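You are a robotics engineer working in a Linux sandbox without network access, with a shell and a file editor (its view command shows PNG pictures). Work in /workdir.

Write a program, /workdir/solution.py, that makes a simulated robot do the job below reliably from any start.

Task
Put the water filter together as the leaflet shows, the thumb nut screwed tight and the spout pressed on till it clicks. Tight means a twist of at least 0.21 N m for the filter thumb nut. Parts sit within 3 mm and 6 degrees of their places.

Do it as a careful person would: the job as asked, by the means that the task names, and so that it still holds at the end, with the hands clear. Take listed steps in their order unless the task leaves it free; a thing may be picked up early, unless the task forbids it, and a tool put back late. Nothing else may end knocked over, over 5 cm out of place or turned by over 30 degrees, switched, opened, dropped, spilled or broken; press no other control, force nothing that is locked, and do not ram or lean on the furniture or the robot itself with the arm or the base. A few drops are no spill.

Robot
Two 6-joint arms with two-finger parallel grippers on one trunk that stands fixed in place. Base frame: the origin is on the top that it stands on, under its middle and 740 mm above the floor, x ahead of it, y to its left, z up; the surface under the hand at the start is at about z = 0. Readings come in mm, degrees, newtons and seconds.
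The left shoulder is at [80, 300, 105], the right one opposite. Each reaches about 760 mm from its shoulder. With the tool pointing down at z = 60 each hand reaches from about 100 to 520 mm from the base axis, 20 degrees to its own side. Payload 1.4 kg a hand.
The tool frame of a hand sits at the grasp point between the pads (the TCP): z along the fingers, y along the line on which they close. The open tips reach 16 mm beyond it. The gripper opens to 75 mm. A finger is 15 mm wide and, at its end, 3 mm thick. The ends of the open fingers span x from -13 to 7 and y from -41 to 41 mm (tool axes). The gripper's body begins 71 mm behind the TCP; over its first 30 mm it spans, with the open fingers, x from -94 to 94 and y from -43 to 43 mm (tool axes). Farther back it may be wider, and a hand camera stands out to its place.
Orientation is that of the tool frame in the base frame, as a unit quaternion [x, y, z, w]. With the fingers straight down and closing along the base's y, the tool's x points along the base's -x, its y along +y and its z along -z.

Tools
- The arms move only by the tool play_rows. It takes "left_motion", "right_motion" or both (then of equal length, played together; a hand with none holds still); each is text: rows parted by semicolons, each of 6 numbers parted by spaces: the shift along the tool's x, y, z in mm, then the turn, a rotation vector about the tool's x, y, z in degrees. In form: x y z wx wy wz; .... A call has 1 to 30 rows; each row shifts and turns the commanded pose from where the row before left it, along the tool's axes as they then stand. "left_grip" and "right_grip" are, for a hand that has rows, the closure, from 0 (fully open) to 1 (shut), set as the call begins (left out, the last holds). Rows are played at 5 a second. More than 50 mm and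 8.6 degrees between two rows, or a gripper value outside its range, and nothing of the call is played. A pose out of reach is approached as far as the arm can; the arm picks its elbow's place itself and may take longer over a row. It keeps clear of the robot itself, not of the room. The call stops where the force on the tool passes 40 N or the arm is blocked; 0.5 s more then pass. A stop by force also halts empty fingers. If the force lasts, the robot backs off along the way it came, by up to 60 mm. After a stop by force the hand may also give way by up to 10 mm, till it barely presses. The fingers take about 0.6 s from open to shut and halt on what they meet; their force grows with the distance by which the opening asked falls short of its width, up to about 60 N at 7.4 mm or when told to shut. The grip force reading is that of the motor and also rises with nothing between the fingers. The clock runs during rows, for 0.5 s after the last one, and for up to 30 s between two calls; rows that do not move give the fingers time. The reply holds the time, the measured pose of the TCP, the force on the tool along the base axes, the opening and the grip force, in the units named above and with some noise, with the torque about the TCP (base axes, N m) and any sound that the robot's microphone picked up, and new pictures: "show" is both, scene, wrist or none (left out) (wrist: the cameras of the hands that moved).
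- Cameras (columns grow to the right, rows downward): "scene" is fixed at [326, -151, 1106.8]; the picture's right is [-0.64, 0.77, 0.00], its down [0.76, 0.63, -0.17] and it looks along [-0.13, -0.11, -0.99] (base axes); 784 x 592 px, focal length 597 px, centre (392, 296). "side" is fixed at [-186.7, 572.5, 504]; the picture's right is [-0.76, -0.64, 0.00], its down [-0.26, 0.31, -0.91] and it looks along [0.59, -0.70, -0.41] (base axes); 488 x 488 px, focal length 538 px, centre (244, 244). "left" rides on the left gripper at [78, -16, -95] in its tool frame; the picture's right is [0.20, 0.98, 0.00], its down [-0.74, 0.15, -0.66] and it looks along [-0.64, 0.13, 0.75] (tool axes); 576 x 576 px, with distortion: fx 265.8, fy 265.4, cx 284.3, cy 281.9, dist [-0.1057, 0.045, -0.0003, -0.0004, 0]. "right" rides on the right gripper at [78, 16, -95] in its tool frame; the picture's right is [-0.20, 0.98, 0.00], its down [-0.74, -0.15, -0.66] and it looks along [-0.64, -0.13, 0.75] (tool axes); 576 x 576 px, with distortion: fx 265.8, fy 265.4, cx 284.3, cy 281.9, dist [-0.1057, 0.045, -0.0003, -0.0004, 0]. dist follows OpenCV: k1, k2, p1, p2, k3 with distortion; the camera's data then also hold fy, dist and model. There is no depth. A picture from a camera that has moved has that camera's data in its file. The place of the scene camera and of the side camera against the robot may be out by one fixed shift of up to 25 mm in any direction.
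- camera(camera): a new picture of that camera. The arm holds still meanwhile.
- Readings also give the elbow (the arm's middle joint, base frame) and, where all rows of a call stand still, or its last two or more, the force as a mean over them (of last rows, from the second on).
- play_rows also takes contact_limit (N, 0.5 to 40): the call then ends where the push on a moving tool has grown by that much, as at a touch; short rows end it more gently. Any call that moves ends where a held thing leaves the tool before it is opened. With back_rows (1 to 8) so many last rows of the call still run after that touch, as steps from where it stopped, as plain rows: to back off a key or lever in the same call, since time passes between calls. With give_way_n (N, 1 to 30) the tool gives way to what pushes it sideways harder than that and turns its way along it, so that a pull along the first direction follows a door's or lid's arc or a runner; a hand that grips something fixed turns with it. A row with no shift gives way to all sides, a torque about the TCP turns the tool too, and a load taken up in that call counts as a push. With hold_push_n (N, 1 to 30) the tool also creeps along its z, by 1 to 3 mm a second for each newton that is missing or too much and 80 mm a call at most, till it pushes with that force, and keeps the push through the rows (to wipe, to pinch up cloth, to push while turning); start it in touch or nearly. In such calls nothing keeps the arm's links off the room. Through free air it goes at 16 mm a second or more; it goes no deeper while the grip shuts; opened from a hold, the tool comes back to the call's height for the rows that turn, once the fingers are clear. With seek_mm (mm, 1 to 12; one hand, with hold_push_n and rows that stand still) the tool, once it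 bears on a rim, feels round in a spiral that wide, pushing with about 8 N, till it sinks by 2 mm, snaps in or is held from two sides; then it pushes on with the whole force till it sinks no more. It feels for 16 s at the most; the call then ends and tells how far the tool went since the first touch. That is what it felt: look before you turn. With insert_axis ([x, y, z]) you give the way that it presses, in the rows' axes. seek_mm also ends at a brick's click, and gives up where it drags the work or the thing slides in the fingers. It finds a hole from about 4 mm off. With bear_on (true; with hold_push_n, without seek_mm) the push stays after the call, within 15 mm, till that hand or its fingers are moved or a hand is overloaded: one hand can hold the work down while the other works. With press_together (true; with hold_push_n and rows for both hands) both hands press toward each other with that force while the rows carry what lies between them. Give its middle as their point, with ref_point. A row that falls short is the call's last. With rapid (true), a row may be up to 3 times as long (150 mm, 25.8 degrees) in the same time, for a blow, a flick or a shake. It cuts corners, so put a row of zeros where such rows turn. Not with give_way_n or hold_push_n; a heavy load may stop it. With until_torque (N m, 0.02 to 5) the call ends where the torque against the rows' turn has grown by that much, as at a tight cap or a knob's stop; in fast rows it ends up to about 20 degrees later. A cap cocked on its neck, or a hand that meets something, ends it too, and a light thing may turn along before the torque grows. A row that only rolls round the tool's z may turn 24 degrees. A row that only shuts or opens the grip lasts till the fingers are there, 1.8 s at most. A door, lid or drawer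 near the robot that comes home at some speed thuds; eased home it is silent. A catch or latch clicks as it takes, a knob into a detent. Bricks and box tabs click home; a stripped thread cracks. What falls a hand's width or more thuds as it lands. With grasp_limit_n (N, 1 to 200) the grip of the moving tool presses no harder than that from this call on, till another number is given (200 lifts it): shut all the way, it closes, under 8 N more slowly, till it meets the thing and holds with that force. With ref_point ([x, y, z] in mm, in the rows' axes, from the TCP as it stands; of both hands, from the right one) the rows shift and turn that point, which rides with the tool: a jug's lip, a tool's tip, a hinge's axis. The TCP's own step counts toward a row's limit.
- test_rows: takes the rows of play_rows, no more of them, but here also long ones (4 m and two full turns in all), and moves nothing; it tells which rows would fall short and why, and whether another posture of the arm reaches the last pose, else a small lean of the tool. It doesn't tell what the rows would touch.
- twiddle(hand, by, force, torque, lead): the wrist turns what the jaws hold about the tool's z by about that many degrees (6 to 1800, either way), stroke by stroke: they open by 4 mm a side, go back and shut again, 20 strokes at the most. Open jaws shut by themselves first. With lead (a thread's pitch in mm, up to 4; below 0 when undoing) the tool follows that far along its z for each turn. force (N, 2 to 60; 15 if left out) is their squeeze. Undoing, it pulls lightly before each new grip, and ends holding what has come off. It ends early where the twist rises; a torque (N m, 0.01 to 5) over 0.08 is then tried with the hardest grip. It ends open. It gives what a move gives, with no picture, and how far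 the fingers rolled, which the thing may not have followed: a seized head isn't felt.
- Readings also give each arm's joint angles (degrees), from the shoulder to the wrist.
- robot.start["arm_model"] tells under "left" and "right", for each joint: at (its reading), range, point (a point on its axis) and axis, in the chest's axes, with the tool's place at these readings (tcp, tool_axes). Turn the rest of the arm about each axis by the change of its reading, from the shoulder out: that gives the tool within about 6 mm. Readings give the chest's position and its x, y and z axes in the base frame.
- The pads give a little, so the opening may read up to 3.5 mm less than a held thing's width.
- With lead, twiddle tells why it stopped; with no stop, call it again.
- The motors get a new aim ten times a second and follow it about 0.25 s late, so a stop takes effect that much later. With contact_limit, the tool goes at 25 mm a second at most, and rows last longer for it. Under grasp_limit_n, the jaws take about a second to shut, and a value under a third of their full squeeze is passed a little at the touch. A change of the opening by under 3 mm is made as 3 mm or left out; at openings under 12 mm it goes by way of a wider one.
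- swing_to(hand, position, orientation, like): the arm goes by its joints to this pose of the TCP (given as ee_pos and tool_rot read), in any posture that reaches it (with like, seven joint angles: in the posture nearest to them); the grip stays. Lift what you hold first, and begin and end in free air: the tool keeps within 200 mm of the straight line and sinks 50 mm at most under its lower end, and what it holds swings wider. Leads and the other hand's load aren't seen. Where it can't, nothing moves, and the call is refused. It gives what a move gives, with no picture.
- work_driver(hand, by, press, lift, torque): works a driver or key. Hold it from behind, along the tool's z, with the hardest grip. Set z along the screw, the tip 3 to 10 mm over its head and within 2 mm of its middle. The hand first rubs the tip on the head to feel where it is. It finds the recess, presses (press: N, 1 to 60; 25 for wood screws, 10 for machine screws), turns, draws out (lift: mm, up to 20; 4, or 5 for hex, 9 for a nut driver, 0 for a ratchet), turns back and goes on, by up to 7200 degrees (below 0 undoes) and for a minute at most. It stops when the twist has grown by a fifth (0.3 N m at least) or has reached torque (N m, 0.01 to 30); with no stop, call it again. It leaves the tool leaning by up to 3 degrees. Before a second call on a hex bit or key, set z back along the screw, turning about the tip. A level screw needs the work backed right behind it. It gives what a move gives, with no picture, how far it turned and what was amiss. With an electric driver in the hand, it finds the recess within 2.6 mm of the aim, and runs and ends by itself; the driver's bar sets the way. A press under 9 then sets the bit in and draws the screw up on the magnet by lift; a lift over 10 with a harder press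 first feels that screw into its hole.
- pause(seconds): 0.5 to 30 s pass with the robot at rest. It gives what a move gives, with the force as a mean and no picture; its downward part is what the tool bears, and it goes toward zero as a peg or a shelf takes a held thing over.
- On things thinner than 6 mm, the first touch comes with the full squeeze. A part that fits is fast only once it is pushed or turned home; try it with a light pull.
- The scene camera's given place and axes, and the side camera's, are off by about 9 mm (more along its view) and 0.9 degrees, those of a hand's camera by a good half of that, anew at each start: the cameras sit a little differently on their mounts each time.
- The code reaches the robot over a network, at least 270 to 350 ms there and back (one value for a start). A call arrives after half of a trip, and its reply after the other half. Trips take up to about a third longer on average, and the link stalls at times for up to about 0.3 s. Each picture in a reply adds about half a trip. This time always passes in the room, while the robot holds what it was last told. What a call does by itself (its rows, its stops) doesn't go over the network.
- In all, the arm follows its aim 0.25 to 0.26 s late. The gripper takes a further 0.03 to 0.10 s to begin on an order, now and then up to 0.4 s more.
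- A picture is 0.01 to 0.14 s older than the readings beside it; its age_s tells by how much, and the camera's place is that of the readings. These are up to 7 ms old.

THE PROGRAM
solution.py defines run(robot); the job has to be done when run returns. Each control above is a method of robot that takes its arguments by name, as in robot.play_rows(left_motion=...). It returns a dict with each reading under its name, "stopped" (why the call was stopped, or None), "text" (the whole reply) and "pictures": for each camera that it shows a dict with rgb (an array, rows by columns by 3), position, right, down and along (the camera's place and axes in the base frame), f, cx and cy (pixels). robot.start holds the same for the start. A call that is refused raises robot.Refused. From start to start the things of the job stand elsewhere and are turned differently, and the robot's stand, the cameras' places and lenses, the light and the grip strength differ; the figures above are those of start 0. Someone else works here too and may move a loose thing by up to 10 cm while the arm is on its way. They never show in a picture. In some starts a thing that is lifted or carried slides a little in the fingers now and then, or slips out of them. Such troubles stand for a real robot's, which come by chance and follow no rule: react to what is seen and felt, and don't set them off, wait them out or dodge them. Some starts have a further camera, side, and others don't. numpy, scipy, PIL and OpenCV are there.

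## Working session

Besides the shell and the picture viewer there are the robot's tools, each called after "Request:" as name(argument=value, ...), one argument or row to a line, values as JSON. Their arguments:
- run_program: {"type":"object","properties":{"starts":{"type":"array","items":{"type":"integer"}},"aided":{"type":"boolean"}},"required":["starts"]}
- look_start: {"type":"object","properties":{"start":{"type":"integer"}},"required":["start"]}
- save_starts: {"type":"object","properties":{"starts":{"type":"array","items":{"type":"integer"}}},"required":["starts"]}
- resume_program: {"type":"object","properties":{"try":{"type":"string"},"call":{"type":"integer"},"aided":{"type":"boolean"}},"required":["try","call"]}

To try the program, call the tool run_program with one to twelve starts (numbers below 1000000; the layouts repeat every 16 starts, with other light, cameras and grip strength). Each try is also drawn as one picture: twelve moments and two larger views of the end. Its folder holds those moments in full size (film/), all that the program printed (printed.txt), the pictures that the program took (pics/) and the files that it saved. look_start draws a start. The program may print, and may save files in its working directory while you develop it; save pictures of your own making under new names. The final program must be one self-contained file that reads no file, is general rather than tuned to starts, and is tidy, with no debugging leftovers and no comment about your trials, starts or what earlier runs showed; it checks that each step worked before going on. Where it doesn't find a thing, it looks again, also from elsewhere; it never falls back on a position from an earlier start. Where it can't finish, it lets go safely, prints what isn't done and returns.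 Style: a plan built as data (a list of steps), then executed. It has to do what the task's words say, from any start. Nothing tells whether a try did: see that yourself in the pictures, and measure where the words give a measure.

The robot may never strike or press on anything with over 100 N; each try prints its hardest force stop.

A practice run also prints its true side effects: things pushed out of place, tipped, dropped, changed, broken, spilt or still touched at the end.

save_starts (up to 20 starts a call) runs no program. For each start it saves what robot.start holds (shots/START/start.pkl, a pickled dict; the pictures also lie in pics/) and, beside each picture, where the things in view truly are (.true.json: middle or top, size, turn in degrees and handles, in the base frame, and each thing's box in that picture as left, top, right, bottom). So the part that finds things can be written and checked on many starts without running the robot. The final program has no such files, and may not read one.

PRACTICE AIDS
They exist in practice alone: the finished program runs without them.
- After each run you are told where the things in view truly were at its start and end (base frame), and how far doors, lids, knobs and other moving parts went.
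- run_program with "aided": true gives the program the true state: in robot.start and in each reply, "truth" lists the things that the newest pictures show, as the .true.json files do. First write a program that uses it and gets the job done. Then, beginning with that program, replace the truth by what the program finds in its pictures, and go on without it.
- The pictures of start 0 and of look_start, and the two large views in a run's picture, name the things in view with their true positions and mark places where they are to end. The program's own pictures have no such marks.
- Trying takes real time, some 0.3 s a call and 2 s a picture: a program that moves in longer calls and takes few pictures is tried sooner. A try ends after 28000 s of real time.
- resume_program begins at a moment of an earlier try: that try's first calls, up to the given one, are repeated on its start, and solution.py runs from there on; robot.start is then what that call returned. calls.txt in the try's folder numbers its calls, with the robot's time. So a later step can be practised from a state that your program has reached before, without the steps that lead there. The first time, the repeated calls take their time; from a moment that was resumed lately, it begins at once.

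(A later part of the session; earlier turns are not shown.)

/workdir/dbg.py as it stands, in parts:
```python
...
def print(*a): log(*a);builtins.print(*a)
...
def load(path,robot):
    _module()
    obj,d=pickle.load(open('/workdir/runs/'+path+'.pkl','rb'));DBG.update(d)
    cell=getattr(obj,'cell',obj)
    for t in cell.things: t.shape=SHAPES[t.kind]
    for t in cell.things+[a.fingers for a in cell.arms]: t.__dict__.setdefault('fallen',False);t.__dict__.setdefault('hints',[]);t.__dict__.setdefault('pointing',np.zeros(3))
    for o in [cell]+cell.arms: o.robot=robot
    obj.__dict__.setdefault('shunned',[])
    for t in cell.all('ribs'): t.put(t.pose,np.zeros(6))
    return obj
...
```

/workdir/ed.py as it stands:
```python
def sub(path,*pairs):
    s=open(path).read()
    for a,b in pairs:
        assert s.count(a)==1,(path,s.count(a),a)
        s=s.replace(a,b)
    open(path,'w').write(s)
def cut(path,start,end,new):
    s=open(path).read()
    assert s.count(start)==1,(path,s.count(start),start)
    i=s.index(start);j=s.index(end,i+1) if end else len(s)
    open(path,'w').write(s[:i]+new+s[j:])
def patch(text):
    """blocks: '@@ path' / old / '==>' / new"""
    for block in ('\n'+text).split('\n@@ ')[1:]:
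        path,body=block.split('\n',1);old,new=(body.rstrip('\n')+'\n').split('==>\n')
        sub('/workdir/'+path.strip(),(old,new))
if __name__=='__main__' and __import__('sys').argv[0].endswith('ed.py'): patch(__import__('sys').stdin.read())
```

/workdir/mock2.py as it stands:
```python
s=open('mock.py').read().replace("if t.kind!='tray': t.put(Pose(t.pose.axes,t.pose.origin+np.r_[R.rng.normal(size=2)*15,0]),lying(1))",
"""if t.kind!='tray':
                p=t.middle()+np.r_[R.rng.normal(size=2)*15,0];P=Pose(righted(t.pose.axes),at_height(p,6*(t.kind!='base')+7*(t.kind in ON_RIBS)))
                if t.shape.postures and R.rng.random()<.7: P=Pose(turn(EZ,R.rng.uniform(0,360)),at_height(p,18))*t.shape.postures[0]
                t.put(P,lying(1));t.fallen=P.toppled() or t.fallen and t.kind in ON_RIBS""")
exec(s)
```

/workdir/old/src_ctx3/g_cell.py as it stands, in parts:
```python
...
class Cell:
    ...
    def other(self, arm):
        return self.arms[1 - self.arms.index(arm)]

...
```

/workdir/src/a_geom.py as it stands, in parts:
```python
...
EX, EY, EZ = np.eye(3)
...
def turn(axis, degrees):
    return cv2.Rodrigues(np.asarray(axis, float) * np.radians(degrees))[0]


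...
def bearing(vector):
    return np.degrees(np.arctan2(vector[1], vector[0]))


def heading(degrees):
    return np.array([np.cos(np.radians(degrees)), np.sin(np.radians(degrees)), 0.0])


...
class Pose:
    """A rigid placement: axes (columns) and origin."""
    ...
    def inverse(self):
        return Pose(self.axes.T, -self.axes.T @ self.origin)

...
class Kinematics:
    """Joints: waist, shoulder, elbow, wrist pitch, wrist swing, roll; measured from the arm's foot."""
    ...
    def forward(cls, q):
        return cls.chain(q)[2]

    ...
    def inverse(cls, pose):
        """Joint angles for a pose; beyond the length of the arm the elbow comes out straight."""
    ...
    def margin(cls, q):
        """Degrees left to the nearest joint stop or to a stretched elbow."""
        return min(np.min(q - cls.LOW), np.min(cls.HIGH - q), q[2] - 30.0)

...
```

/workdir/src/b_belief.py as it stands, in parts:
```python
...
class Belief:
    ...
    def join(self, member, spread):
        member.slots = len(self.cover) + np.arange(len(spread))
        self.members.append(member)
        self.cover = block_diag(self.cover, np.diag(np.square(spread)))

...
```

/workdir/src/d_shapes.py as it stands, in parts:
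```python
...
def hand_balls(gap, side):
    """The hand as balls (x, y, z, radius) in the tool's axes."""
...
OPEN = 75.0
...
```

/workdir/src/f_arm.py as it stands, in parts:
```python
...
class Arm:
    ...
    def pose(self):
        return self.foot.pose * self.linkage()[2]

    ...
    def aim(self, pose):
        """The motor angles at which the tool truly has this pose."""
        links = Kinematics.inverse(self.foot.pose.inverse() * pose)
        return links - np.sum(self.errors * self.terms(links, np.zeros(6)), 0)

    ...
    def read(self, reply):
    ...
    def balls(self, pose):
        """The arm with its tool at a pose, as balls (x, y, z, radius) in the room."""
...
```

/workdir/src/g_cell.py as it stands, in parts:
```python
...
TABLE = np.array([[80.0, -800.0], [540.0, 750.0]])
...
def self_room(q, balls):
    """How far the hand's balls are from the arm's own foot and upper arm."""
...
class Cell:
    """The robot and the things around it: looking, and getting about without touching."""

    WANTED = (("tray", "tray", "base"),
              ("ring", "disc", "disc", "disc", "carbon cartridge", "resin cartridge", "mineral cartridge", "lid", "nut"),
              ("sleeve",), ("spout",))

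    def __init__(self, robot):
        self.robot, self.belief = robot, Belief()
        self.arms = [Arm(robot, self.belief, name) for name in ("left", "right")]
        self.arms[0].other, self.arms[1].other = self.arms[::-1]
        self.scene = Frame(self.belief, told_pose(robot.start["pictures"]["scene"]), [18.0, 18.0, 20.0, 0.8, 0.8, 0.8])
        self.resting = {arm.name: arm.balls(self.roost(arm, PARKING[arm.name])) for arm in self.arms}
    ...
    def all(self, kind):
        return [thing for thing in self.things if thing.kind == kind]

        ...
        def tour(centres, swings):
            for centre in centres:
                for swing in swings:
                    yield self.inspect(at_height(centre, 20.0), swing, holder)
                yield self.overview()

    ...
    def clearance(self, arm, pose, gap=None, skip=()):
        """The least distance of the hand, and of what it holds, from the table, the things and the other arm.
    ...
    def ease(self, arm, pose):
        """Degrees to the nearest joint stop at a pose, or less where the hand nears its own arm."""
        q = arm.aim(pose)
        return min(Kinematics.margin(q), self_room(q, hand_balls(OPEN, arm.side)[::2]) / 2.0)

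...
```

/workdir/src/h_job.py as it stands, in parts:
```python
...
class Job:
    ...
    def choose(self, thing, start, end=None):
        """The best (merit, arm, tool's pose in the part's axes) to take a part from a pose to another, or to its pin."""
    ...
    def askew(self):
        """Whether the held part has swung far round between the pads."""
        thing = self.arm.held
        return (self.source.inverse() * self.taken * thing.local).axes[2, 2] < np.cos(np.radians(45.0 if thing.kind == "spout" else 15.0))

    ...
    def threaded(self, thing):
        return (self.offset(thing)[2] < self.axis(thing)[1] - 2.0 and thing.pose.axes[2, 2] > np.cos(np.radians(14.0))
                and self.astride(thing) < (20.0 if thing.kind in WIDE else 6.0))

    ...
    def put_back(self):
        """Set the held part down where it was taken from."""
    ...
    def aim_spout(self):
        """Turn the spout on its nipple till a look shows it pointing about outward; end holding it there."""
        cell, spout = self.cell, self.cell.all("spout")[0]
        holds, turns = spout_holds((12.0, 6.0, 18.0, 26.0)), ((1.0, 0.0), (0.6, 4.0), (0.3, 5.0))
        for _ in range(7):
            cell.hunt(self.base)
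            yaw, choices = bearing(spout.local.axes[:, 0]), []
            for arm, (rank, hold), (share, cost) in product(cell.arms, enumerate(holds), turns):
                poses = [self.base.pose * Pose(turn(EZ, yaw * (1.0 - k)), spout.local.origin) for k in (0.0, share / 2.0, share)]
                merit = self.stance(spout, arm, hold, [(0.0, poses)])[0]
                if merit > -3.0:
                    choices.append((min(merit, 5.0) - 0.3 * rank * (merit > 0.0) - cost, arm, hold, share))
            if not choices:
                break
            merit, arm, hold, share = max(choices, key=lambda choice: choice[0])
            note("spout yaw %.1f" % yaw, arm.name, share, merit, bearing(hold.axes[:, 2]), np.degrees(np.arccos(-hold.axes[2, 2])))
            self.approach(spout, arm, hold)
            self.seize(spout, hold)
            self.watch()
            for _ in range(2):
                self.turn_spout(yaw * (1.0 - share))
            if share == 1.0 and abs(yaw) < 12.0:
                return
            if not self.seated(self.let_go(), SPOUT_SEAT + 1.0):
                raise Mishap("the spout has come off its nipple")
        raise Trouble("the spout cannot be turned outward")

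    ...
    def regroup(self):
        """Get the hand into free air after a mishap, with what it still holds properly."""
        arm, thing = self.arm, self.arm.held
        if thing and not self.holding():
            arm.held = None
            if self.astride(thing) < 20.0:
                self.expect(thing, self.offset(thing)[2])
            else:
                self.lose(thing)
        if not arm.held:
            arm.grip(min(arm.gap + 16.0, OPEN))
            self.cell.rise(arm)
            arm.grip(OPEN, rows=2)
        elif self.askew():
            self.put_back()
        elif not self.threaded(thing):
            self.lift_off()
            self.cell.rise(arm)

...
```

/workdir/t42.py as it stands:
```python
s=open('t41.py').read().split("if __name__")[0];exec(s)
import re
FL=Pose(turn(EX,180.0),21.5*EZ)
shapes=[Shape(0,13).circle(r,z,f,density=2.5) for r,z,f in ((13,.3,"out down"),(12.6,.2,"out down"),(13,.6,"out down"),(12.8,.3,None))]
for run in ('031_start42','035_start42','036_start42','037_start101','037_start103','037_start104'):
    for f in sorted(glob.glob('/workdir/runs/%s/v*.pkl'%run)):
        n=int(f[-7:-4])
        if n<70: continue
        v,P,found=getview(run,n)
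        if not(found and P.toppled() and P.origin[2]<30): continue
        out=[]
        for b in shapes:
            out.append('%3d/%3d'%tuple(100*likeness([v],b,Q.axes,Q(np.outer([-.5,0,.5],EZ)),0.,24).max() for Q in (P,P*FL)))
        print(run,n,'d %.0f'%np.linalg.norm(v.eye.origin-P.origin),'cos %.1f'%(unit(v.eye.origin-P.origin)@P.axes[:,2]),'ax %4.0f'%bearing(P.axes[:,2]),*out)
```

```bash
cd /workdir && cat > t43.py <<'EOF'
import glob,json,pickle,sys
exec(''.join(open(f).read() for f in sorted(glob.glob('src/[a-d]*.py'))))
def tub(s):
    for k in (s,s%16,s%16+16):
        for f in glob.glob('shots/%d/**/*.true.json'%k,recursive=True):
            d=json.load(open(f)); d=d if isinstance(d,list) else d.get('things',d)
            for t in d:
                if 'tub' in t['name']: return t
for run in sorted(glob.glob('runs/03[137]_*')):
    s=int(run.split('start')[1]);t=tub(s)
    if not t: continue
    try: f=open(run+'/joints.pkl','rb')
    except: continue
    P=Pose(turn(EZ,t['yaw']),t['centre']).inverse();out=[]
    while 1:
        try: name,c,ok,cmd,q,F,T=pickle.load(f)
        except EOFError: break
        tool=Pose(None,[60,300 if name=='left' else -300,105])*Kinematics.forward(q)
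        b=hand_balls(60,1 if name=='left' else -1);p=P(tool(b[:,:3]))
        e=np.abs(p)-np.array(t['size'])/2
        d=np.linalg.norm(np.maximum(e,0),axis=1)+np.minimum(e.max(1),0)-b[:,3]
        out.append((round(d.min()),c,b[d.argmin()].astype(int).tolist()))
    print(run[5:],sorted(out)[0],[o[:2] for o in sorted(out)[1:7]])
EOF
OMP_NUM_THREADS=1 python3 t43.py
```

```text
031_start32 (10, 148, [-82, -40, -62, 11]) [(13, 147), (13, 149), (13, 150), (25, 129), (25, 145), (25, 146)]
031_start33 (8, 129, [-62, -44, -58, 12]) [(9, 128), (18, 126), (18, 127), (21, 109), (21, 110), (29, 107)]
031_start37 (9, 129, [-62, -44, -58, 12]) [(10, 130), (10, 131), (17, 127), (17, 128), (20, 109), (20, 110)]
031_start38 (138, 3, [2, -31, 14, 2]) [(236, 82), (237, 4), (239, 99), (240, 137), (241, 115), (241, 116)]
031_start39 (21, 125, [-6, -44, -58, 12]) [(21, 126), (22, 144), (22, 145), (24, 142), (24, 143), (27, 123)]
031_start40 (10, 154, [-62, -44, -58, 12]) [(11, 153), (15, 151), (15, 152), (18, 134), (18, 135), (28, 132)]
031_start41 (9, 187, [-48, -41, -42, 10]) [(9, 190), (10, 188), (10, 189), (15, 168), (15, 169), (17, 185)]
031_start42 (2, 130, [-48, -41, -42, 10]) [(2, 131), (10, 112), (11, 111), (15, 128), (15, 129), (18, 109)]
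031_start43 (9, 160, [-62, -44, -58, 12]) [(9, 161), (17, 158), (17, 159), (23, 142), (24, 141), (32, 139)]
033_start106 (2, 135, [-48, -41, -42, 10]) [(3, 134), (10, 112), (10, 113), (10, 114), (11, 111), (14, 132)]
033_start111 (21, 136, [-48, -41, -42, 10]) [(21, 137), (22, 119), (22, 120), (22, 138), (22, 139), (22, 140)]
033_start119 (21, 163, [-48, -41, -42, 10]) [(21, 164), (24, 161), (24, 162), (37, 165), (37, 166), (41, 159)]
033_start27 (9, 133, [-62, -44, -58, 12]) [(10, 130), (10, 132), (11, 131), (17, 128), (17, 129), (23, 110)]
033_start38 (12, 137, [-48, -41, -42, 10]) [(14, 138), (14, 139), (15, 117), (15, 118), (15, 119), (20, 135)]
033_start42 (0, 133, [-48, -41, -42, 10]) [(0, 134), (9, 113), (9, 114), (13, 131), (13, 132), (17, 111)]
033_start44 (14, 128, [-82, -40, -62, 11]) [(15, 127), (19, 108), (19, 109), (26, 125), (26, 126), (28, 106)]
033_start45 (4, 132, [-48, -41, -42, 10]) [(6, 133), (7, 134), (10, 111), (10, 112), (10, 130), (10, 131)]
033_start46 (11, 148, [-82, -40, -62, 11]) [(11, 149), (13, 147), (24, 145), (24, 146), (28, 127), (29, 126)]
033_start47 (22, 142, [-48, -41, -42, 10]) [(22, 143), (23, 120), (23, 121), (24, 140), (24, 141), (28, 118)]
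033_start50 (22, 131, [-82, -40, -62, 11]) [(23, 130), (25, 129), (31, 110), (31, 111), (38, 127), (38, 128)]
037_start101 (9, 209, [-62, -44, -58, 12]) [(10, 208), (11, 228), (12, 227), (16, 206), (16, 207), (19, 189)]
037_start103 (18, 248, [-48, -41, -42, 10]) [(18, 249), (21, 207), (22, 206), (22, 228), (22, 229), (22, 230)]
037_start104 (5, 221, [-62, -44, -58, 12]) [(8, 222), (8, 223), (9, 242), (9, 243), (11, 201), (12, 200)]
037_start108 (12, 203, [-62, -44, -58, 12]) [(12, 221), (12, 222), (13, 202), (17, 182), (17, 183), (22, 219)]
```

```bash
cd /workdir && cp -r src old/src_ctx10a && python3 ed.py <<'EOF'
@@ src/g_cell.py
        others = self.resting[arm.other.name]
==>
        beyond = min((tray.pose.origin[1] for tray in self.all("tray")), default=TABLE[0, 1]) - 143.0
        apart = np.maximum(points[:, 1] - beyond, points[:, 2] - 92.0)
        room = np.minimum(room, apart - np.clip(0.97 * (apart - balls[:, 3]), 0.0, 16.0))
        others = self.resting[arm.other.name]
@@ src/g_cell.py
        Far behind the tips the hand's place is less sure, so its first millimetres from a part count for little.
==>
        Far behind the tips the hand's place is less sure, so its first millimetres from a part count for little.
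        The same goes for the room to the right of the trays, where household things may stand.
@@ src/g_cell.py
        """Degrees to the nearest joint stop at a pose, or less where the hand nears its own arm."""
        q = arm.aim(pose)
        return min(Kinematics.margin(q), self_room(q, hand_balls(OPEN, arm.side)[::2]) / 2.0)
==>
        """Degrees to the nearest joint stop at a pose, or less where the wrist's axes line up or the hand nears its own arm."""
        q = arm.aim(pose)
        return min(Kinematics.margin(q), 78.0 - abs(q[4]), self_room(q, hand_balls(OPEN, arm.side)[::2]) / 2.0)
@@ src/e_sight.py
        self.clues, self.hints, self.stray = [], [], 150.0
        self.pointing = np.zeros(3)

    def doubt(self, stray=150.0):
        """Note that it is not where it was, but probably within that distance."""
        if not self.doubted:
            self.clues, self.hints, self.stray = [], [], stray
        self.doubted = True
==>
        self.clues, self.hints = [], []
        self.home, self.stray, self.pointing = pose.origin, 0.0, np.zeros(3)

    def doubt(self):
        """Note that it is not where it was, though probably within `stray` of its `home`."""
        if not self.doubted:
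            self.clues, self.hints = [], []
        self.doubted = True
@@ src/g_cell.py
        thing.confirmed, thing.doubted = True, False
==>
        thing.confirmed, thing.doubted, thing.home, thing.stray = True, False, thing.pose.origin, 150.0
@@ src/g_cell.py
        low, high = thing.pose.origin + np.array([[-thing.stray], [thing.stray]]) if thing.confirmed else TABLE
==>
        low, high = np.clip(thing.home[:2] + [[-thing.stray], [thing.stray]], *TABLE) if thing.confirmed else TABLE
@@ src/g_cell.py
            yield from tour([thing.pose.origin], (0.0, 60.0, -60.0))
            yield from tour([thing.pose.origin + 0.8 * thing.stray * heading(a) for a in range(0, 360, 60)], (0.0,))
==>
            yield from tour([thing.home], (0.0, 60.0, -60.0))
            yield from tour([thing.home + 0.8 * thing.stray * heading(a) for a in range(0, 360, 60)], (0.0,))
@@ src/h_job.py
        thing.fallen = True
        thing.doubt(250.0)
==>
        thing.fallen, thing.home, thing.stray = True, thing.pose.origin, 250.0
        thing.doubt()
@@ dbg.py
t.__dict__.setdefault('hints',[]);
==>
t.__dict__.setdefault('hints',[]);t.__dict__.setdefault('home',t.pose.origin);
EOF
grep -n "TABLE\b" src/*.py | grep -v ON_TABLE; cat mock.py | head -70
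```

```text
src/g_cell.py:3:TABLE = np.array([[80.0, -800.0], [540.0, 750.0]])
src/g_cell.py:140:        low, high = np.clip(thing.home[:2] + [[-thing.stray], [thing.stray]], *TABLE) if thing.confirmed else TABLE
src/g_cell.py:227:        beyond = min((tray.pose.origin[1] for tray in self.all("tray")), default=TABLE[0, 1]) - 143.0
# logic-only mock: python3 mock.py RUN/pN FROM faultrate seeds...
exec(open("/workdir/off.py").read().replace("from mont import mont",""))
import traceback,os
os.chdir('/tmp');log=lambda *a:None
class Refused(Exception): pass
PIC=pickle.load(open('/workdir/shots/0/start.pkl','rb'))['pictures']
class Fake:
    Refused=Refused
    def bind(s,job,rate,seed):
        s.job,s.rate,s.rng,s.n,s.turned=job,rate,np.random.default_rng(seed),0,0.
        s.st={a.name:dict(cmd=Kinematics.forward(a.command),q=a.q.copy(),gap=a.gap,arm=a) for a in job.cell.arms}
    def fault(s,k=1): return s.rng.random()<s.rate*k
    def camera(s,camera): return dict(pictures=PIC)
    def play_rows(s,**k):
        s.n+=1;rep=dict(stopped=None,pictures=dict(PIC),time=s.n)
        if s.n>3000: raise RuntimeError('endless')
        for n,t in s.st.items():
            a=t['arm'];F=np.zeros(3);T=np.array([0,0,.1])
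            if n+'_motion' in k:
                rows=np.array([r.split() for r in k[n+'_motion'].split(';')],float);m=3 if k.get('rapid') else 1
                if len(rows)>30 or np.linalg.norm(rows[:,:3],axis=1).max()>50*m or np.linalg.norm(rows[:,3:],axis=1).max()>8.6*m or not np.isfinite(rows).all(): raise RuntimeError('refused %s'%rows)
                q0=t['q'].copy()
                for r in rows:
                    t['cmd']=t['cmd']*Pose(turn(r[3:],1),r[:3]);c=Kinematics.inverse(t['cmd']);b=Arm.BAND+Arm.BAND_PER_LOAD*abs(Kinematics.loads(c))
                    if Kinematics.margin(c)<-1 and c[2]>30 or c[2]<16: print('  beyond limit',np.round(c))
                    t['q']=np.clip(t['q'],c-b,c+b)
                t['q']+=s.rng.normal(size=6)*.1*(abs(t['q']-q0)>.1)
                if n+'_grip' in k:
                    w=OPEN*(1-k[n+'_grip']);tip=a.pose(TIPS)
                    near=min((x for x in s.job.cell.things if x.kind in GRIPS),key=lambda x:min(np.linalg.norm(x.pose(h(TIPS))-tip) for h in GRIPS[x.kind].holds))
                    t['gap']=w if w>1 else (0 if s.fault() else GRIPS[near.kind].width-1)
                    if 'until_torque' in k:
                        s.turned+=130;near.local=Pose(near.local.axes,at_height(near.local.origin,max(159.3-s.turned/360*1.35,152)))
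                if s.turned>1500 and abs(t['gap']-30)<.1 and 'until_torque' not in k: s.turned+=15;T[2]+=max(s.turned-2000,0)*.0037
                if a.held and s.fault(.3): t['gap']=0;rep['stopped']='held thing left'
                elif s.fault(.1): rep['stopped']='force'
                if a.held and a.held.kind=='spout' and len(rows)==4 and s.rng.random()<.3: rep['heard']='snap'
            p=Kinematics.forward(t['q'])
            rep.update({n+'_tool_rot':Rotation.from_matrix(p.axes).as_quat(),n+'_ee_pos':p.origin+a.stand,n+'_finger_gap':t['gap'],n+'_ft_force':F,n+'_torque':T})
        if rep['stopped']:
            for t in s.st.values(): t['cmd']=Kinematics.forward(t['q'])
        return rep
def absorb(belief,view,things,others):
    for t in things:
        t.shown=float(view.shows(t.pose([[0,0,0],[0,0,t.shape.height]])).any() and not(t.fallen and t.doubted));t.found=bool(t.shown) and not R.fault(.5);t.match=.9*t.found
        if t.kind!='fingers' and isinstance(t.parent,Arm) and R.fault(.3): t.local=t.local.nudged(R.rng.normal(size=6)*[3,0,3,0,15,0])
def gather(self,view):
    for t in self.things:
        if t.doubted and R.rng.random()<.5:
            t.doubted=False
            if t.kind!='tray': t.put(Pose(t.pose.axes,t.pose.origin+np.r_[R.rng.normal(size=2)*15,0]),lying(1))
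Cell.gather=gather;Cell.look=_look;Arm.send=_send
def note(*a):
    if os.environ.get('V'): print('  ',*a)
def note_offset(*a): pass
for seed in map(int,sys.argv[4:]):
    R=Fake();job=load(sys.argv[1],R);R.bind(job,float(sys.argv[3]),seed);t0=time.time()
    try:
        try:
            for k in range(int(sys.argv[2]),len(PLAN)): carry_out(job,*PLAN[k])
            print(seed,'DONE',R.n,'%.0fs'%(time.time()-t0))
        except Trouble as e:
            print(seed,"STOPPED",k,e,job.base.pose.origin,bearing(job.base.pose.axes[:,0]));pickle.dump([(t.kind,t.pose.axes,t.pose.origin) for t in job.cell.things],open("/tmp/stop.pkl","wb"))
            with suppress(Trouble): job.leave_off()
    except Exception: print(seed,traceback.format_exc()[-900:])Traceback (most recent call last):
  File "/workdir/ed.py", line 17, in <module>
    if __name__=='__main__' and __import__('sys').argv[0].endswith('ed.py'): patch(__import__('sys').stdin.read())
                                                                             ~~~~~^^^^^^^^^^^^^^^^^^^^^^^^^^^^^^^^
  File "/workdir/ed.py", line 16, in patch
    sub('/workdir/'+path.strip(),(old,new))
    ~~~^^^^^^^^^^^^^^^^^^^^^^^^^^^^^^^^^^^^
  File "/workdir/ed.py", line 4, in sub
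    assert s.count(a)==1,(path,s.count(a),a)
           ^^^^^^^^^^^^^
AssertionError: ('/workdir/dbg.py', 0, "t.__dict__.setdefault('hints',[]);\n")
```

```bash
cd /workdir && sed -i "s/t.__dict__.setdefault('hints',\[\]);/t.__dict__.setdefault('hints',[]);t.__dict__.setdefault('home',t.pose.origin);/" dbg.py && python3 ed.py <<'EOF'
@@ src/g_cell.py
        low, high = np.clip(thing.home[:2] + [[-thing.stray], [thing.stray]], *TABLE) if thing.confirmed else TABLE
==>
        low, high = thing.home + [[-thing.stray], [thing.stray]] if thing.confirmed else TABLE
EOF
cat off.py; cat > t44.py <<'EOF'
exec(open("/workdir/off.py").read().replace("from mont import mont",""))
import glob
os.chdir('/tmp')
M=[]
def note(*a):
    if a[0]=='choose': M.append(a[2])
for run in sorted(glob.glob('/workdir/runs/033_*'))+['/workdir/runs/031_start%d'%k for k in (32,33,36,37,40,41)]:
    run=run.split('/')[-1];out=[]
    for p,kind in (('p4','resin cartridge'),('p5','disc')):
        job=load(run+'/'+p,None);c=job.cell
        t=[x for x in c.all(kind) if x not in job.fitted][0]
        m,arm,g=job.choose(t,t.pose);P=t.pose*g
        b=hand_balls(60,arm.side);pts=P(b[:,:3]);y=min(x.pose.origin[1] for x in c.all('tray'))-145
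        d=np.min(np.hypot(np.maximum(pts[:,1]-y,0),np.maximum(pts[:,2]-90,0))-b[:,3])
        out.append('%s m %.1f %s lean %.0f yaw %.0f tub %.0f ease %.0f clr %.1f'%(kind[:4],m,arm.name[0],np.degrees(np.arccos(-P.axes[2,2])),bearing(P.axes[:,2]),d,c.ease(arm,P),c.clearance(arm,P,60,[t])))
    print(run,*out,sep=' | ')
EOF
OMP_NUM_THREADS=1 python3 t44.py
```

```text
# offline access to the dev build:  from off import *
import runpy,glob,sys
_src=''.join(open(f).read() for f in sorted(glob.glob('/workdir/src/*.py')))+open('/workdir/dbg.py').read()
_n=__name__;__name__='<run_path>';exec(_src);__name__=_n;del print
from mont import mont
033_start106 | resi m 7.0 r lean 32 yaw -44 tub 29 ease 35 clr 3.9 | disc m 7.4 r lean 24 yaw -60 tub 23 ease 28 clr 0.5
033_start111 | resi m 7.0 r lean 32 yaw -1 tub 20 ease 26 clr 0.9 | disc m 6.1 r lean 32 yaw -32 tub 25 ease 9 clr 0.7
033_start119 | resi m 7.5 r lean 24 yaw -2 tub 21 ease 34 clr 1.3 | disc m 6.1 r lean 32 yaw -33 tub 27 ease 8 clr 2.1
033_start20 | resi m 7.1 r lean 24 yaw -59 tub 26 ease 53 clr 0.5 | disc m 7.0 r lean 24 yaw -54 tub 22 ease 39 clr 0.5
033_start27 | resi m 7.0 r lean 32 yaw -32 tub 27 ease 39 clr 1.8 | disc m 7.0 r lean 32 yaw -45 tub 28 ease 19 clr 4.7
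033_start38 | resi m 7.0 r lean 32 yaw -44 tub 30 ease 54 clr 5.5 | disc m 7.4 r lean 24 yaw -57 tub 24 ease 44 clr 0.5
033_start42 | resi m 7.0 r lean 32 yaw -44 tub 30 ease 35 clr 4.7 | disc m 7.4 r lean 24 yaw -60 tub 24 ease 28 clr 0.5
033_start44 | resi m 7.0 r lean 32 yaw -44 tub 30 ease 38 clr 4.8 | disc m 7.4 r lean 24 yaw -60 tub 24 ease 30 clr 0.5
033_start45 | resi m 7.0 r lean 16 yaw -4 tub 22 ease 45 clr 0.6 | disc m 7.0 r lean 24 yaw -57 tub 23 ease 27 clr 0.5
033_start46 | resi m 7.0 r lean 32 yaw -43 tub 28 ease 38 clr 3.6 | disc m 6.7 r lean 32 yaw -49 tub 29 ease 21 clr 4.9
033_start47 | resi m 7.0 r lean 32 yaw -1 tub 21 ease 26 clr 2.3 | disc m 6.1 r lean 32 yaw -31 tub 26 ease 9 clr 2.1
033_start50 | resi m 7.0 r lean 32 yaw -39 tub 28 ease 46 clr 2.8 | disc m 7.1 r lean 24 yaw -62 tub 24 ease 35 clr 0.5
031_start32 | resi m 7.0 r lean 32 yaw -43 tub 30 ease 57 clr 5.3 | disc m 7.4 r lean 24 yaw -56 tub 23 ease 46 clr 0.5
031_start33 | resi m 7.0 r lean 32 yaw -39 tub 28 ease 47 clr 3.6 | disc m 7.0 r lean 32 yaw -52 tub 31 ease 27 clr 5.1
031_start36 | resi m 7.2 r lean 24 yaw -59 tub 27 ease 53 clr 1.5 | disc m 7.4 r lean 24 yaw -65 tub 25 ease 40 clr 0.5
031_start37 | resi m 7.0 r lean 32 yaw -44 tub 29 ease 37 clr 4.6 | disc m 7.4 r lean 24 yaw -60 tub 24 ease 29 clr 0.5
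031_start40 | resi m 7.0 r lean 32 yaw -44 tub 30 ease 56 clr 5.5 | disc m 7.4 r lean 24 yaw -57 tub 23 ease 46 clr 0.5
031_start41 | resi m 7.0 r lean 32 yaw -44 tub 29 ease 36 clr 4.6 | disc m 7.4 r lean 24 yaw -60 tub 23 ease 29 clr 0.5
```

```bash
cd /workdir && cat crop.py t41.py; OMP_NUM_THREADS=1 python3 t42.py
```

```text
import sys,glob,cv2,numpy as np
def crops(items,out='v/a.png',box=(376,476,776,876),cols=4,scale=1.0):
    ims=[]
    for run,n in items:
        p=glob.glob('/workdir/runs/%s/o%03d_*.jpg'%(run,n))[0]
        im=cv2.imread(p)[box[1]:box[3],box[0]:box[2]]
        im=cv2.resize(im,None,fx=scale,fy=scale,interpolation=cv2.INTER_CUBIC if scale>1 else cv2.INTER_AREA)
        cv2.putText(im,'%s %d'%(run,n),(4,16),0,.5,(0,0,255),1);ims.append(im)
    while len(ims)%cols: ims.append(ims[0]*0)
    cv2.imwrite(out,np.vstack([np.hstack(ims[i:i+cols]) for i in range(0,len(ims),cols)]))
exec(open('off.py').read())
class Cam: parent=1
def getview(run,n):
    p,ax,o,op,th,_=pickle.load(open('/workdir/runs/%s/v%03d.pkl'%(run,n),'rb'))
    c=Cam();c.pose=Pose(ax,o);v=View(p,c);v.open=op.astype(np.float32)
    k=[t for t in th if t[0]=='nut'][0]
    return v,Pose(k[1],k[2]),k[3]
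if __name__=='__main__':
    ims=[]
    for run,ns in (('034_start42',(73,74,75,76,77,78,95)),('037_start101',(111,112,113,114,115,116,117)),('037_start104',(105,106,107,108,109,110,113))):
        for n in ns:
            v,P,f=getview(run,n);E=v.eye.inverse()*P;c=v.project(E(10*EZ));d=np.linalg.norm(E.origin);s=200/(50*v.focal[0]/d)
            M=np.array([[-s,0,100+s*c[0]],[0,-s,100+s*c[1]]])
            im=cv2.warpAffine((255*(v.rgb/255)**.55).astype(np.uint8),M,(200,200),flags=cv2.INTER_CUBIC)
            for z,col in ((0,(255,0,0)),(21.5,(0,255,0))):
                for a in range(0,360,20):
                    q=M@np.r_[v.project(E(13*heading(a)+z*EZ)),1];cv2.circle(im,(int(q[0]),int(q[1])),1,col,-1)
            cv2.putText(im,str(n),(2,12),0,.4,(255,0,0));ims.append(im[...,::-1])
    cv2.imwrite('v/a.png',np.vstack([np.hstack(ims[i:i+7]) for i in range(0,len(ims),7)]))
031_start42 75 d 310 cos 0.3 ax  -93  71/ 34  74/ 40  75/ 21  15/ 37
031_start42 76 d 311 cos 0.1 ax  -93  86/ 30  87/ 17  90/ 22  55/ 48
031_start42 78 d 180 cos -0.1 ax  -93  49/ 29  47/ 14  63/ 31  51/ 11
031_start42 82 d 308 cos 0.3 ax  -93  68/ 38  72/ 42  74/ 22  14/ 39
031_start42 83 d 312 cos 0.1 ax  -93  88/ 35  87/ 18  91/ 26  50/ 50
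031_start42 84 d 188 cos -0.2 ax  -93  67/ 90  61/ 94  69/ 91  69/ 26
031_start42 85 d 153 cos -0.2 ax  -93  62/ 87  63/ 89  70/ 88  64/ 29
035_start42 73 d 310 cos 0.3 ax  -93  70/ 38  74/ 44  74/ 21  18/ 40
035_start42 74 d 310 cos 0.1 ax  -93  86/ 35  86/ 18  89/ 26  49/ 50
035_start42 75 d 186 cos -0.2 ax  -93  50/ 92  52/ 94  54/ 92  52/ 28
035_start42 76 d 149 cos -0.2 ax  -93  45/ 80  44/ 77  55/ 75  48/ 31
035_start42 89 d 304 cos -0.3 ax   87  35/ 79  43/ 70  20/ 84  38/ 13
035_start42 90 d 311 cos -0.1 ax   88  36/ 87  17/ 87  23/ 88  53/ 49
035_start42 91 d 175 cos 0.7 ax   88  87/ 19  79/ 18  86/ 19  31/ 19
035_start42 92 d 152 cos 0.8 ax   88  78/ 17  68/ 16  75/ 16  24/ 16
035_start42 96 d 299 cos -0.3 ax   86  43/ 68  47/ 71  25/ 73  45/ 13
035_start42 97 d 312 cos -0.1 ax   86  22/ 83  24/ 83  14/ 89  37/ 53
035_start42 98 d 173 cos 0.7 ax   86  87/ 27  79/ 20  87/ 27  29/ 24
035_start42 99 d 153 cos 0.8 ax   86  77/ 19  70/ 17  74/ 17  22/ 18
035_start42 103 d 303 cos -0.2 ax   85  47/ 68  49/ 72  42/ 75  48/ 14
035_start42 104 d 309 cos -0.0 ax   84  18/ 83  14/ 82  10/ 88  33/ 51
035_start42 105 d 176 cos 0.7 ax   85  88/ 28  80/ 17  88/ 30  27/ 24
035_start42 106 d 152 cos 0.8 ax   85  72/ 20  68/ 26  69/ 19  23/ 20
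035_start42 109 d 302 cos -0.2 ax   83  39/ 72  51/ 75  31/ 77  42/ 16
035_start42 110 d 309 cos -0.1 ax   83  14/ 83  18/ 82   9/ 88  32/ 51
035_start42 111 d 173 cos 0.7 ax   83  85/ 33  75/ 30  86/ 32  31/ 31
035_start42 112 d 151 cos 0.8 ax   83  75/ 18  64/ 17  71/ 18  24/ 18
035_start42 114 d 304 cos -0.2 ax   82  47/ 70  50/ 74  43/ 75  48/ 17
035_start42 115 d 310 cos -0.0 ax   82  16/ 74  19/ 74  10/ 83  29/ 50
035_start42 116 d 174 cos 0.7 ax   83  85/ 26  81/ 26  85/ 26  27/ 25
035_start42 117 d 152 cos 0.8 ax   83  64/ 22  46/ 20  61/ 22  18/ 22
036_start42 73 d 311 cos 0.3 ax  -93  71/ 37  74/ 41  74/ 21  13/ 40
036_start42 74 d 310 cos 0.1 ax  -93  86/ 43  88/ 37  88/ 36  50/ 60
036_start42 76 d 180 cos -0.1 ax  -92  70/ 31  69/ 13  80/ 29  72/ 14
036_start42 84 d 309 cos 0.3 ax  -89  77/ 38  67/ 43  82/ 22  12/ 41
036_start42 85 d 311 cos 0.1 ax  -89  89/ 37  86/ 24  91/ 27  57/ 50
036_start42 86 d 182 cos -0.2 ax  -89  66/ 93  62/ 94  65/ 93  67/ 29
036_start42 87 d 152 cos -0.2 ax  -89  63/ 91  62/ 94  70/ 90  65/ 30
036_start42 100 d 304 cos -0.3 ax   91  43/ 80  44/ 70  34/ 84  45/ 13
036_start42 101 d 308 cos -0.0 ax   91  37/ 89  36/ 89  32/ 91  50/ 59
036_start42 102 d 172 cos 0.7 ax   91  83/ 27  78/ 19  83/ 27  22/ 25
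036_start42 103 d 152 cos 0.8 ax   92  75/ 18  68/ 17  73/ 18  23/ 17
037_start101 111 d 311 cos -0.2 ax   84  58/ 58  66/ 61  57/ 59  59/ 15
037_start101 112 d 316 cos -0.0 ax   84  82/ 21  81/ 20  84/ 20  80/ 14
037_start101 113 d 181 cos -0.3 ax   84  31/ 69  39/ 66  29/ 69  33/ 13
037_start101 114 d 150 cos -0.4 ax   84  34/ 88  31/ 88  35/ 89  34/ 51
037_start103 102 d 346 cos -0.2 ax   45  63/ 52  67/ 56  65/ 52  64/ 21
037_start103 103 d 346 cos -0.5 ax   45  57/ 66  55/ 57  61/ 64  55/ 40
037_start103 104 d 197 cos -0.0 ax   45  35/ 62  35/ 65  40/ 61  38/ 50
037_start103 105 d 166 cos 0.1 ax   45  30/ 24  17/ 20  46/ 24  34/ 32
037_start103 118 d 348 cos 0.2 ax -134  81/ 66  80/ 69  81/ 67  37/ 67
037_start103 119 d 355 cos 0.5 ax -135  72/ 56  63/ 55  70/ 60  41/ 55
037_start103 120 d 175 cos 0.8 ax -135  76/ 33  70/ 23  73/ 30  25/ 34
037_start103 121 d 159 cos 0.9 ax -135  37/ 16  15/ 10  34/ 13   7/ 11
037_start104 105 d 316 cos 0.3 ax -113  79/ 51  70/ 47  83/ 47  13/ 53
037_start104 106 d 313 cos 0.2 ax -113  91/ 62  92/ 63  90/ 60  43/ 63
037_start104 107 d 191 cos -0.0 ax -113  95/ 93  96/ 94  96/ 93  95/ 55
037_start104 108 d 158 cos 0.0 ax -113  94/ 58  92/ 59  97/ 58  95/ 49
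```

```bash
cd /workdir && python3 ed.py <<'EOF'
@@ src/h_job.py
        self.arm, self.source, self.taken = cell.arms[0], None, None
==>
        self.arm, self.source, self.taken, self.setbacks = cell.arms[0], None, None, 0
@@ src/h_job.py
        self.source, self.taken = thing.pose, arm.pose
==>
        self.source, self.taken, self.setbacks = thing.pose, arm.pose, 0
@@ src/h_job.py
        """Get the hand into free air after a mishap, with what it still holds properly."""
        arm, thing = self.arm, self.arm.held
==>
        """Get the hand into free air after a mishap; a part that is held badly or has failed often is set down."""
        arm, thing = self.arm, self.arm.held
        self.setbacks += 1
@@ src/h_job.py
        elif self.askew():
            self.put_back()
==>
        elif self.askew() or self.setbacks > 2 and not self.threaded(thing):
            self.put_back()
@@ src/i_plan.py
ATTEMPTS = 8
==>
ATTEMPTS = 10
EOF
sed -i "s/    obj.__dict__.setdefault('shunned',\[\])/    obj.__dict__.setdefault('shunned',[]);obj.__dict__.setdefault('setbacks',0)/" dbg.py
cat > mkfinal.py <<'EOF'
import glob,re,ast
parts=[]
for f in sorted(glob.glob('/workdir/src/*.py')):
    parts.append('\n'.join(l for l in open(f).read().split('\n') if not re.match(r'\s*note(_offset)?\(',l)).strip('\n'))
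s='\n\n\n'.join(parts)+'\n'
s=s.replace("            merit, arm, hold, share = max(choices","            _, arm, hold, share = max(choices")
assert 'note(' not in s and 'note_offset' not in s
ast.parse(s)
open('/workdir/solution.py','w').write(s)
print(len(s.split('\n')),'lines; longest',max(map(len,s.split('\n'))))
EOF
python3 mkfinal.py; python3 -m pyflakes solution.py 2>&1 | head; OMP_NUM_THREADS=1 timeout 550 python3 mock2.py 031_start35/p0 1 0.05 3 4 5 6 2>&1 | grep -v "^fit\|^set\|^run\|^screw\|^press" | tail
```

```text
1959 lines; longest 151
python3.13: No module named pyflakes
3 DONE 439 14s
4 DONE 375 11s
5 DONE 401 15s
6 DONE 389 11s
```

```bash
cd /workdir && cat > lint.py <<'EOF'
import ast,re,collections
s=open('solution.py').read();T=ast.parse(s)
loads=collections.Counter(n.id for n in ast.walk(T) if isinstance(n,ast.Name) and isinstance(n.ctx,ast.Load))
al=collections.Counter(n.attr for n in ast.walk(T) if isinstance(n,ast.Attribute) and isinstance(n.ctx,ast.Load))
for n in ast.walk(T):
    if isinstance(n,(ast.FunctionDef,ast.ClassDef)) and not n.name.startswith('__') and not loads[n.name]+al[n.name]: print('unused def',n.name)
    if isinstance(n,ast.Attribute) and isinstance(n.ctx,ast.Store) and not al[n.attr]: print('unused attr',n.attr,n.lineno)
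    if isinstance(n,(ast.Import,ast.ImportFrom)):
        for a in n.names:
            if not loads[a.asname or a.name]: print('unused import',a.name)
    if isinstance(n,ast.FunctionDef):
        L={m.id for m in ast.walk(n) if isinstance(m,ast.Name) and isinstance(m.ctx,ast.Load)}
        S={m.id for m in ast.walk(n) if isinstance(m,ast.Name) and isinstance(m.ctx,ast.Store)}|{a.arg for a in n.args.args}
        if S-L-{'_','self','cls'}: print('unused var',n.name,S-L-{'_'})
for n in T.body+[m for c in T.body if isinstance(c,ast.ClassDef) for m in c.body]:
    if isinstance(n,ast.Assign):
        for m in ast.walk(n):
            if isinstance(m,ast.Name) and isinstance(m.ctx,ast.Store) and not loads[m.id]+al[m.id]: print('unused const',m.id)
import builtins
defined={n.id for n in ast.walk(T) if isinstance(n,ast.Name) and isinstance(n.ctx,ast.Store)}|{n.arg for n in ast.walk(T) if isinstance(n,ast.arg)}|{n.name for n in ast.walk(T) if isinstance(n,(ast.FunctionDef,ast.ClassDef,ast.ExceptHandler))}|{a.asname or a.name for n in ast.walk(T) if isinstance(n,(ast.Import,ast.ImportFrom)) for a in n.names}|set(dir(builtins))
print('undefined',set(loads)-defined)
print([(k,sum(len(l)>k for l in s.split('\n'))) for k in (120,130,135,140)])
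for i,l in enumerate(s.split('\n')):
    if len(l)>132: print(i+1,l)
EOF
python3 lint.py
```

```text
unused var room_to {'inner'}
undefined set()
[(120, 76), (130, 25), (135, 13), (140, 6)]
353             rows = np.c_[points[:-1] + half, half, np.full(len(half), signed), normals[first], normals[second], np.full(len(half), len(soft))]
439     return shape.circle(22.0, 6.85, "up out soft", density=2.0).circle(21.85, 0.6, "out down", density=2.0).paint("blue", (8, 20), 7.0)
449     shape = Shape(164.0, 70.0, (360.0, 15.0)).oblong(149.2, 99.4, 26.0, 20.1, "up out", 19.5).oblong(148.0, 98.8, 26.0, 0.2, "out out", 19.5)
450     shape.post(35.0, 22.0, 31.9, bore=30.4, foot="out out").post(3.1, 27.0, 38.7, NIPPLE, foot=None).circle(9.9, 25.5, "up up", NIPPLE)
497     rest = [[-44, 0, -125, 45], [-44, 0, -170, 45], [25, 5 * -side, -125, 14], [55, 10 * -side, -115, 14], [84, 16 * -side, -103, 19]]
655     shown = sorted((thing for thing in things if thing.shown > 0.25), key=lambda thing: (thing.kind in FAINT, thing.kind == "tray", thing.shown < 0.7))
669         good = [line.thing for line in lines if line.thing.match > line.thing.shape.least + 0.1 * nudge + max(5.0 / line.count - 0.15, 0.0)]
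939             count = int(max(np.linalg.norm(step[:3]) / 42.0, np.linalg.norm(step[3:]) / 7.5, np.abs(q - last).max() / 9.0) / pace) + 1
1099         z = np.where(self.on_tray(points) & (thing.kind not in ON_TABLE), RIBS if laid_out and thing.kind in ON_RIBS else TRAY_FLOOR, 0.0)
1178         yield from tour([tray.pose([x, y, 0.0]) for tray in self.all("tray") for x in (-50.0, 50.0) for y in (-60.0, 60.0)], (40.0, -40.0))
1277                 choices.append((6.0 * ray[2] - tilt / 15.0 - height / 60.0 + abs(wrap(bearing(ray) - outward - swing)) / 20.0 + twisted / 40.0, pose))
1381             return [(abs(off) / 60.0, [self.base.pose * Pose(turn(EZ, off), [NIPPLE, 0.0, z]) for z in (NIPPLE_TOP + 20.0, SPOUT_SEAT)])
1444             if thing.doubted or self.base.doubted and thing.parent or np.linalg.norm(moved[:3]) > 12.0 or np.linalg.norm(moved[3:]) > 15.0:
1507         return (self.source.inverse() * self.taken * thing.local).axes[2, 2] < np.cos(np.radians(45.0 if thing.kind == "spout" else 15.0))
1530             scores = likeness([view], thing.shape, axes, origins, 0.4, 72) - 0.004 * np.linalg.norm(slides, axis=1) - 0.001 * abs(angle)
1625                      and self.cell.clearance(self.arm, self.over(z), grip_for(thing).open, [thing]) > 2.0), max(seat, ROD_TOP - 9.0))
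1691             thing.put(Pose(thing.pose.axes, places[np.argmax(scores)]), [1.0, 1.0, 1.0, 2.0, 2.0, 2.0 * thing.shape.turned], self.base)
1732         return pinch(attitude(bearing(self.base.pose.origin - arm.stand) + angle, lean), self.base.pose([0.0, 0.0, nut.local.origin[2] + 12.0]))
1739             ends = [next((a for a in sense * np.arange(0.0, 100.0, 4.0) if self.cell.ease(arm, self.on_nut(arm, lean, a + 4.0 * sense)) < 3.0),
1767         whole = arm.follow([arm.bearing_down(arm.aim(self.on_nut(arm, lean, a)), push) for a in angles], rest=2, free=0.0, **options)
```

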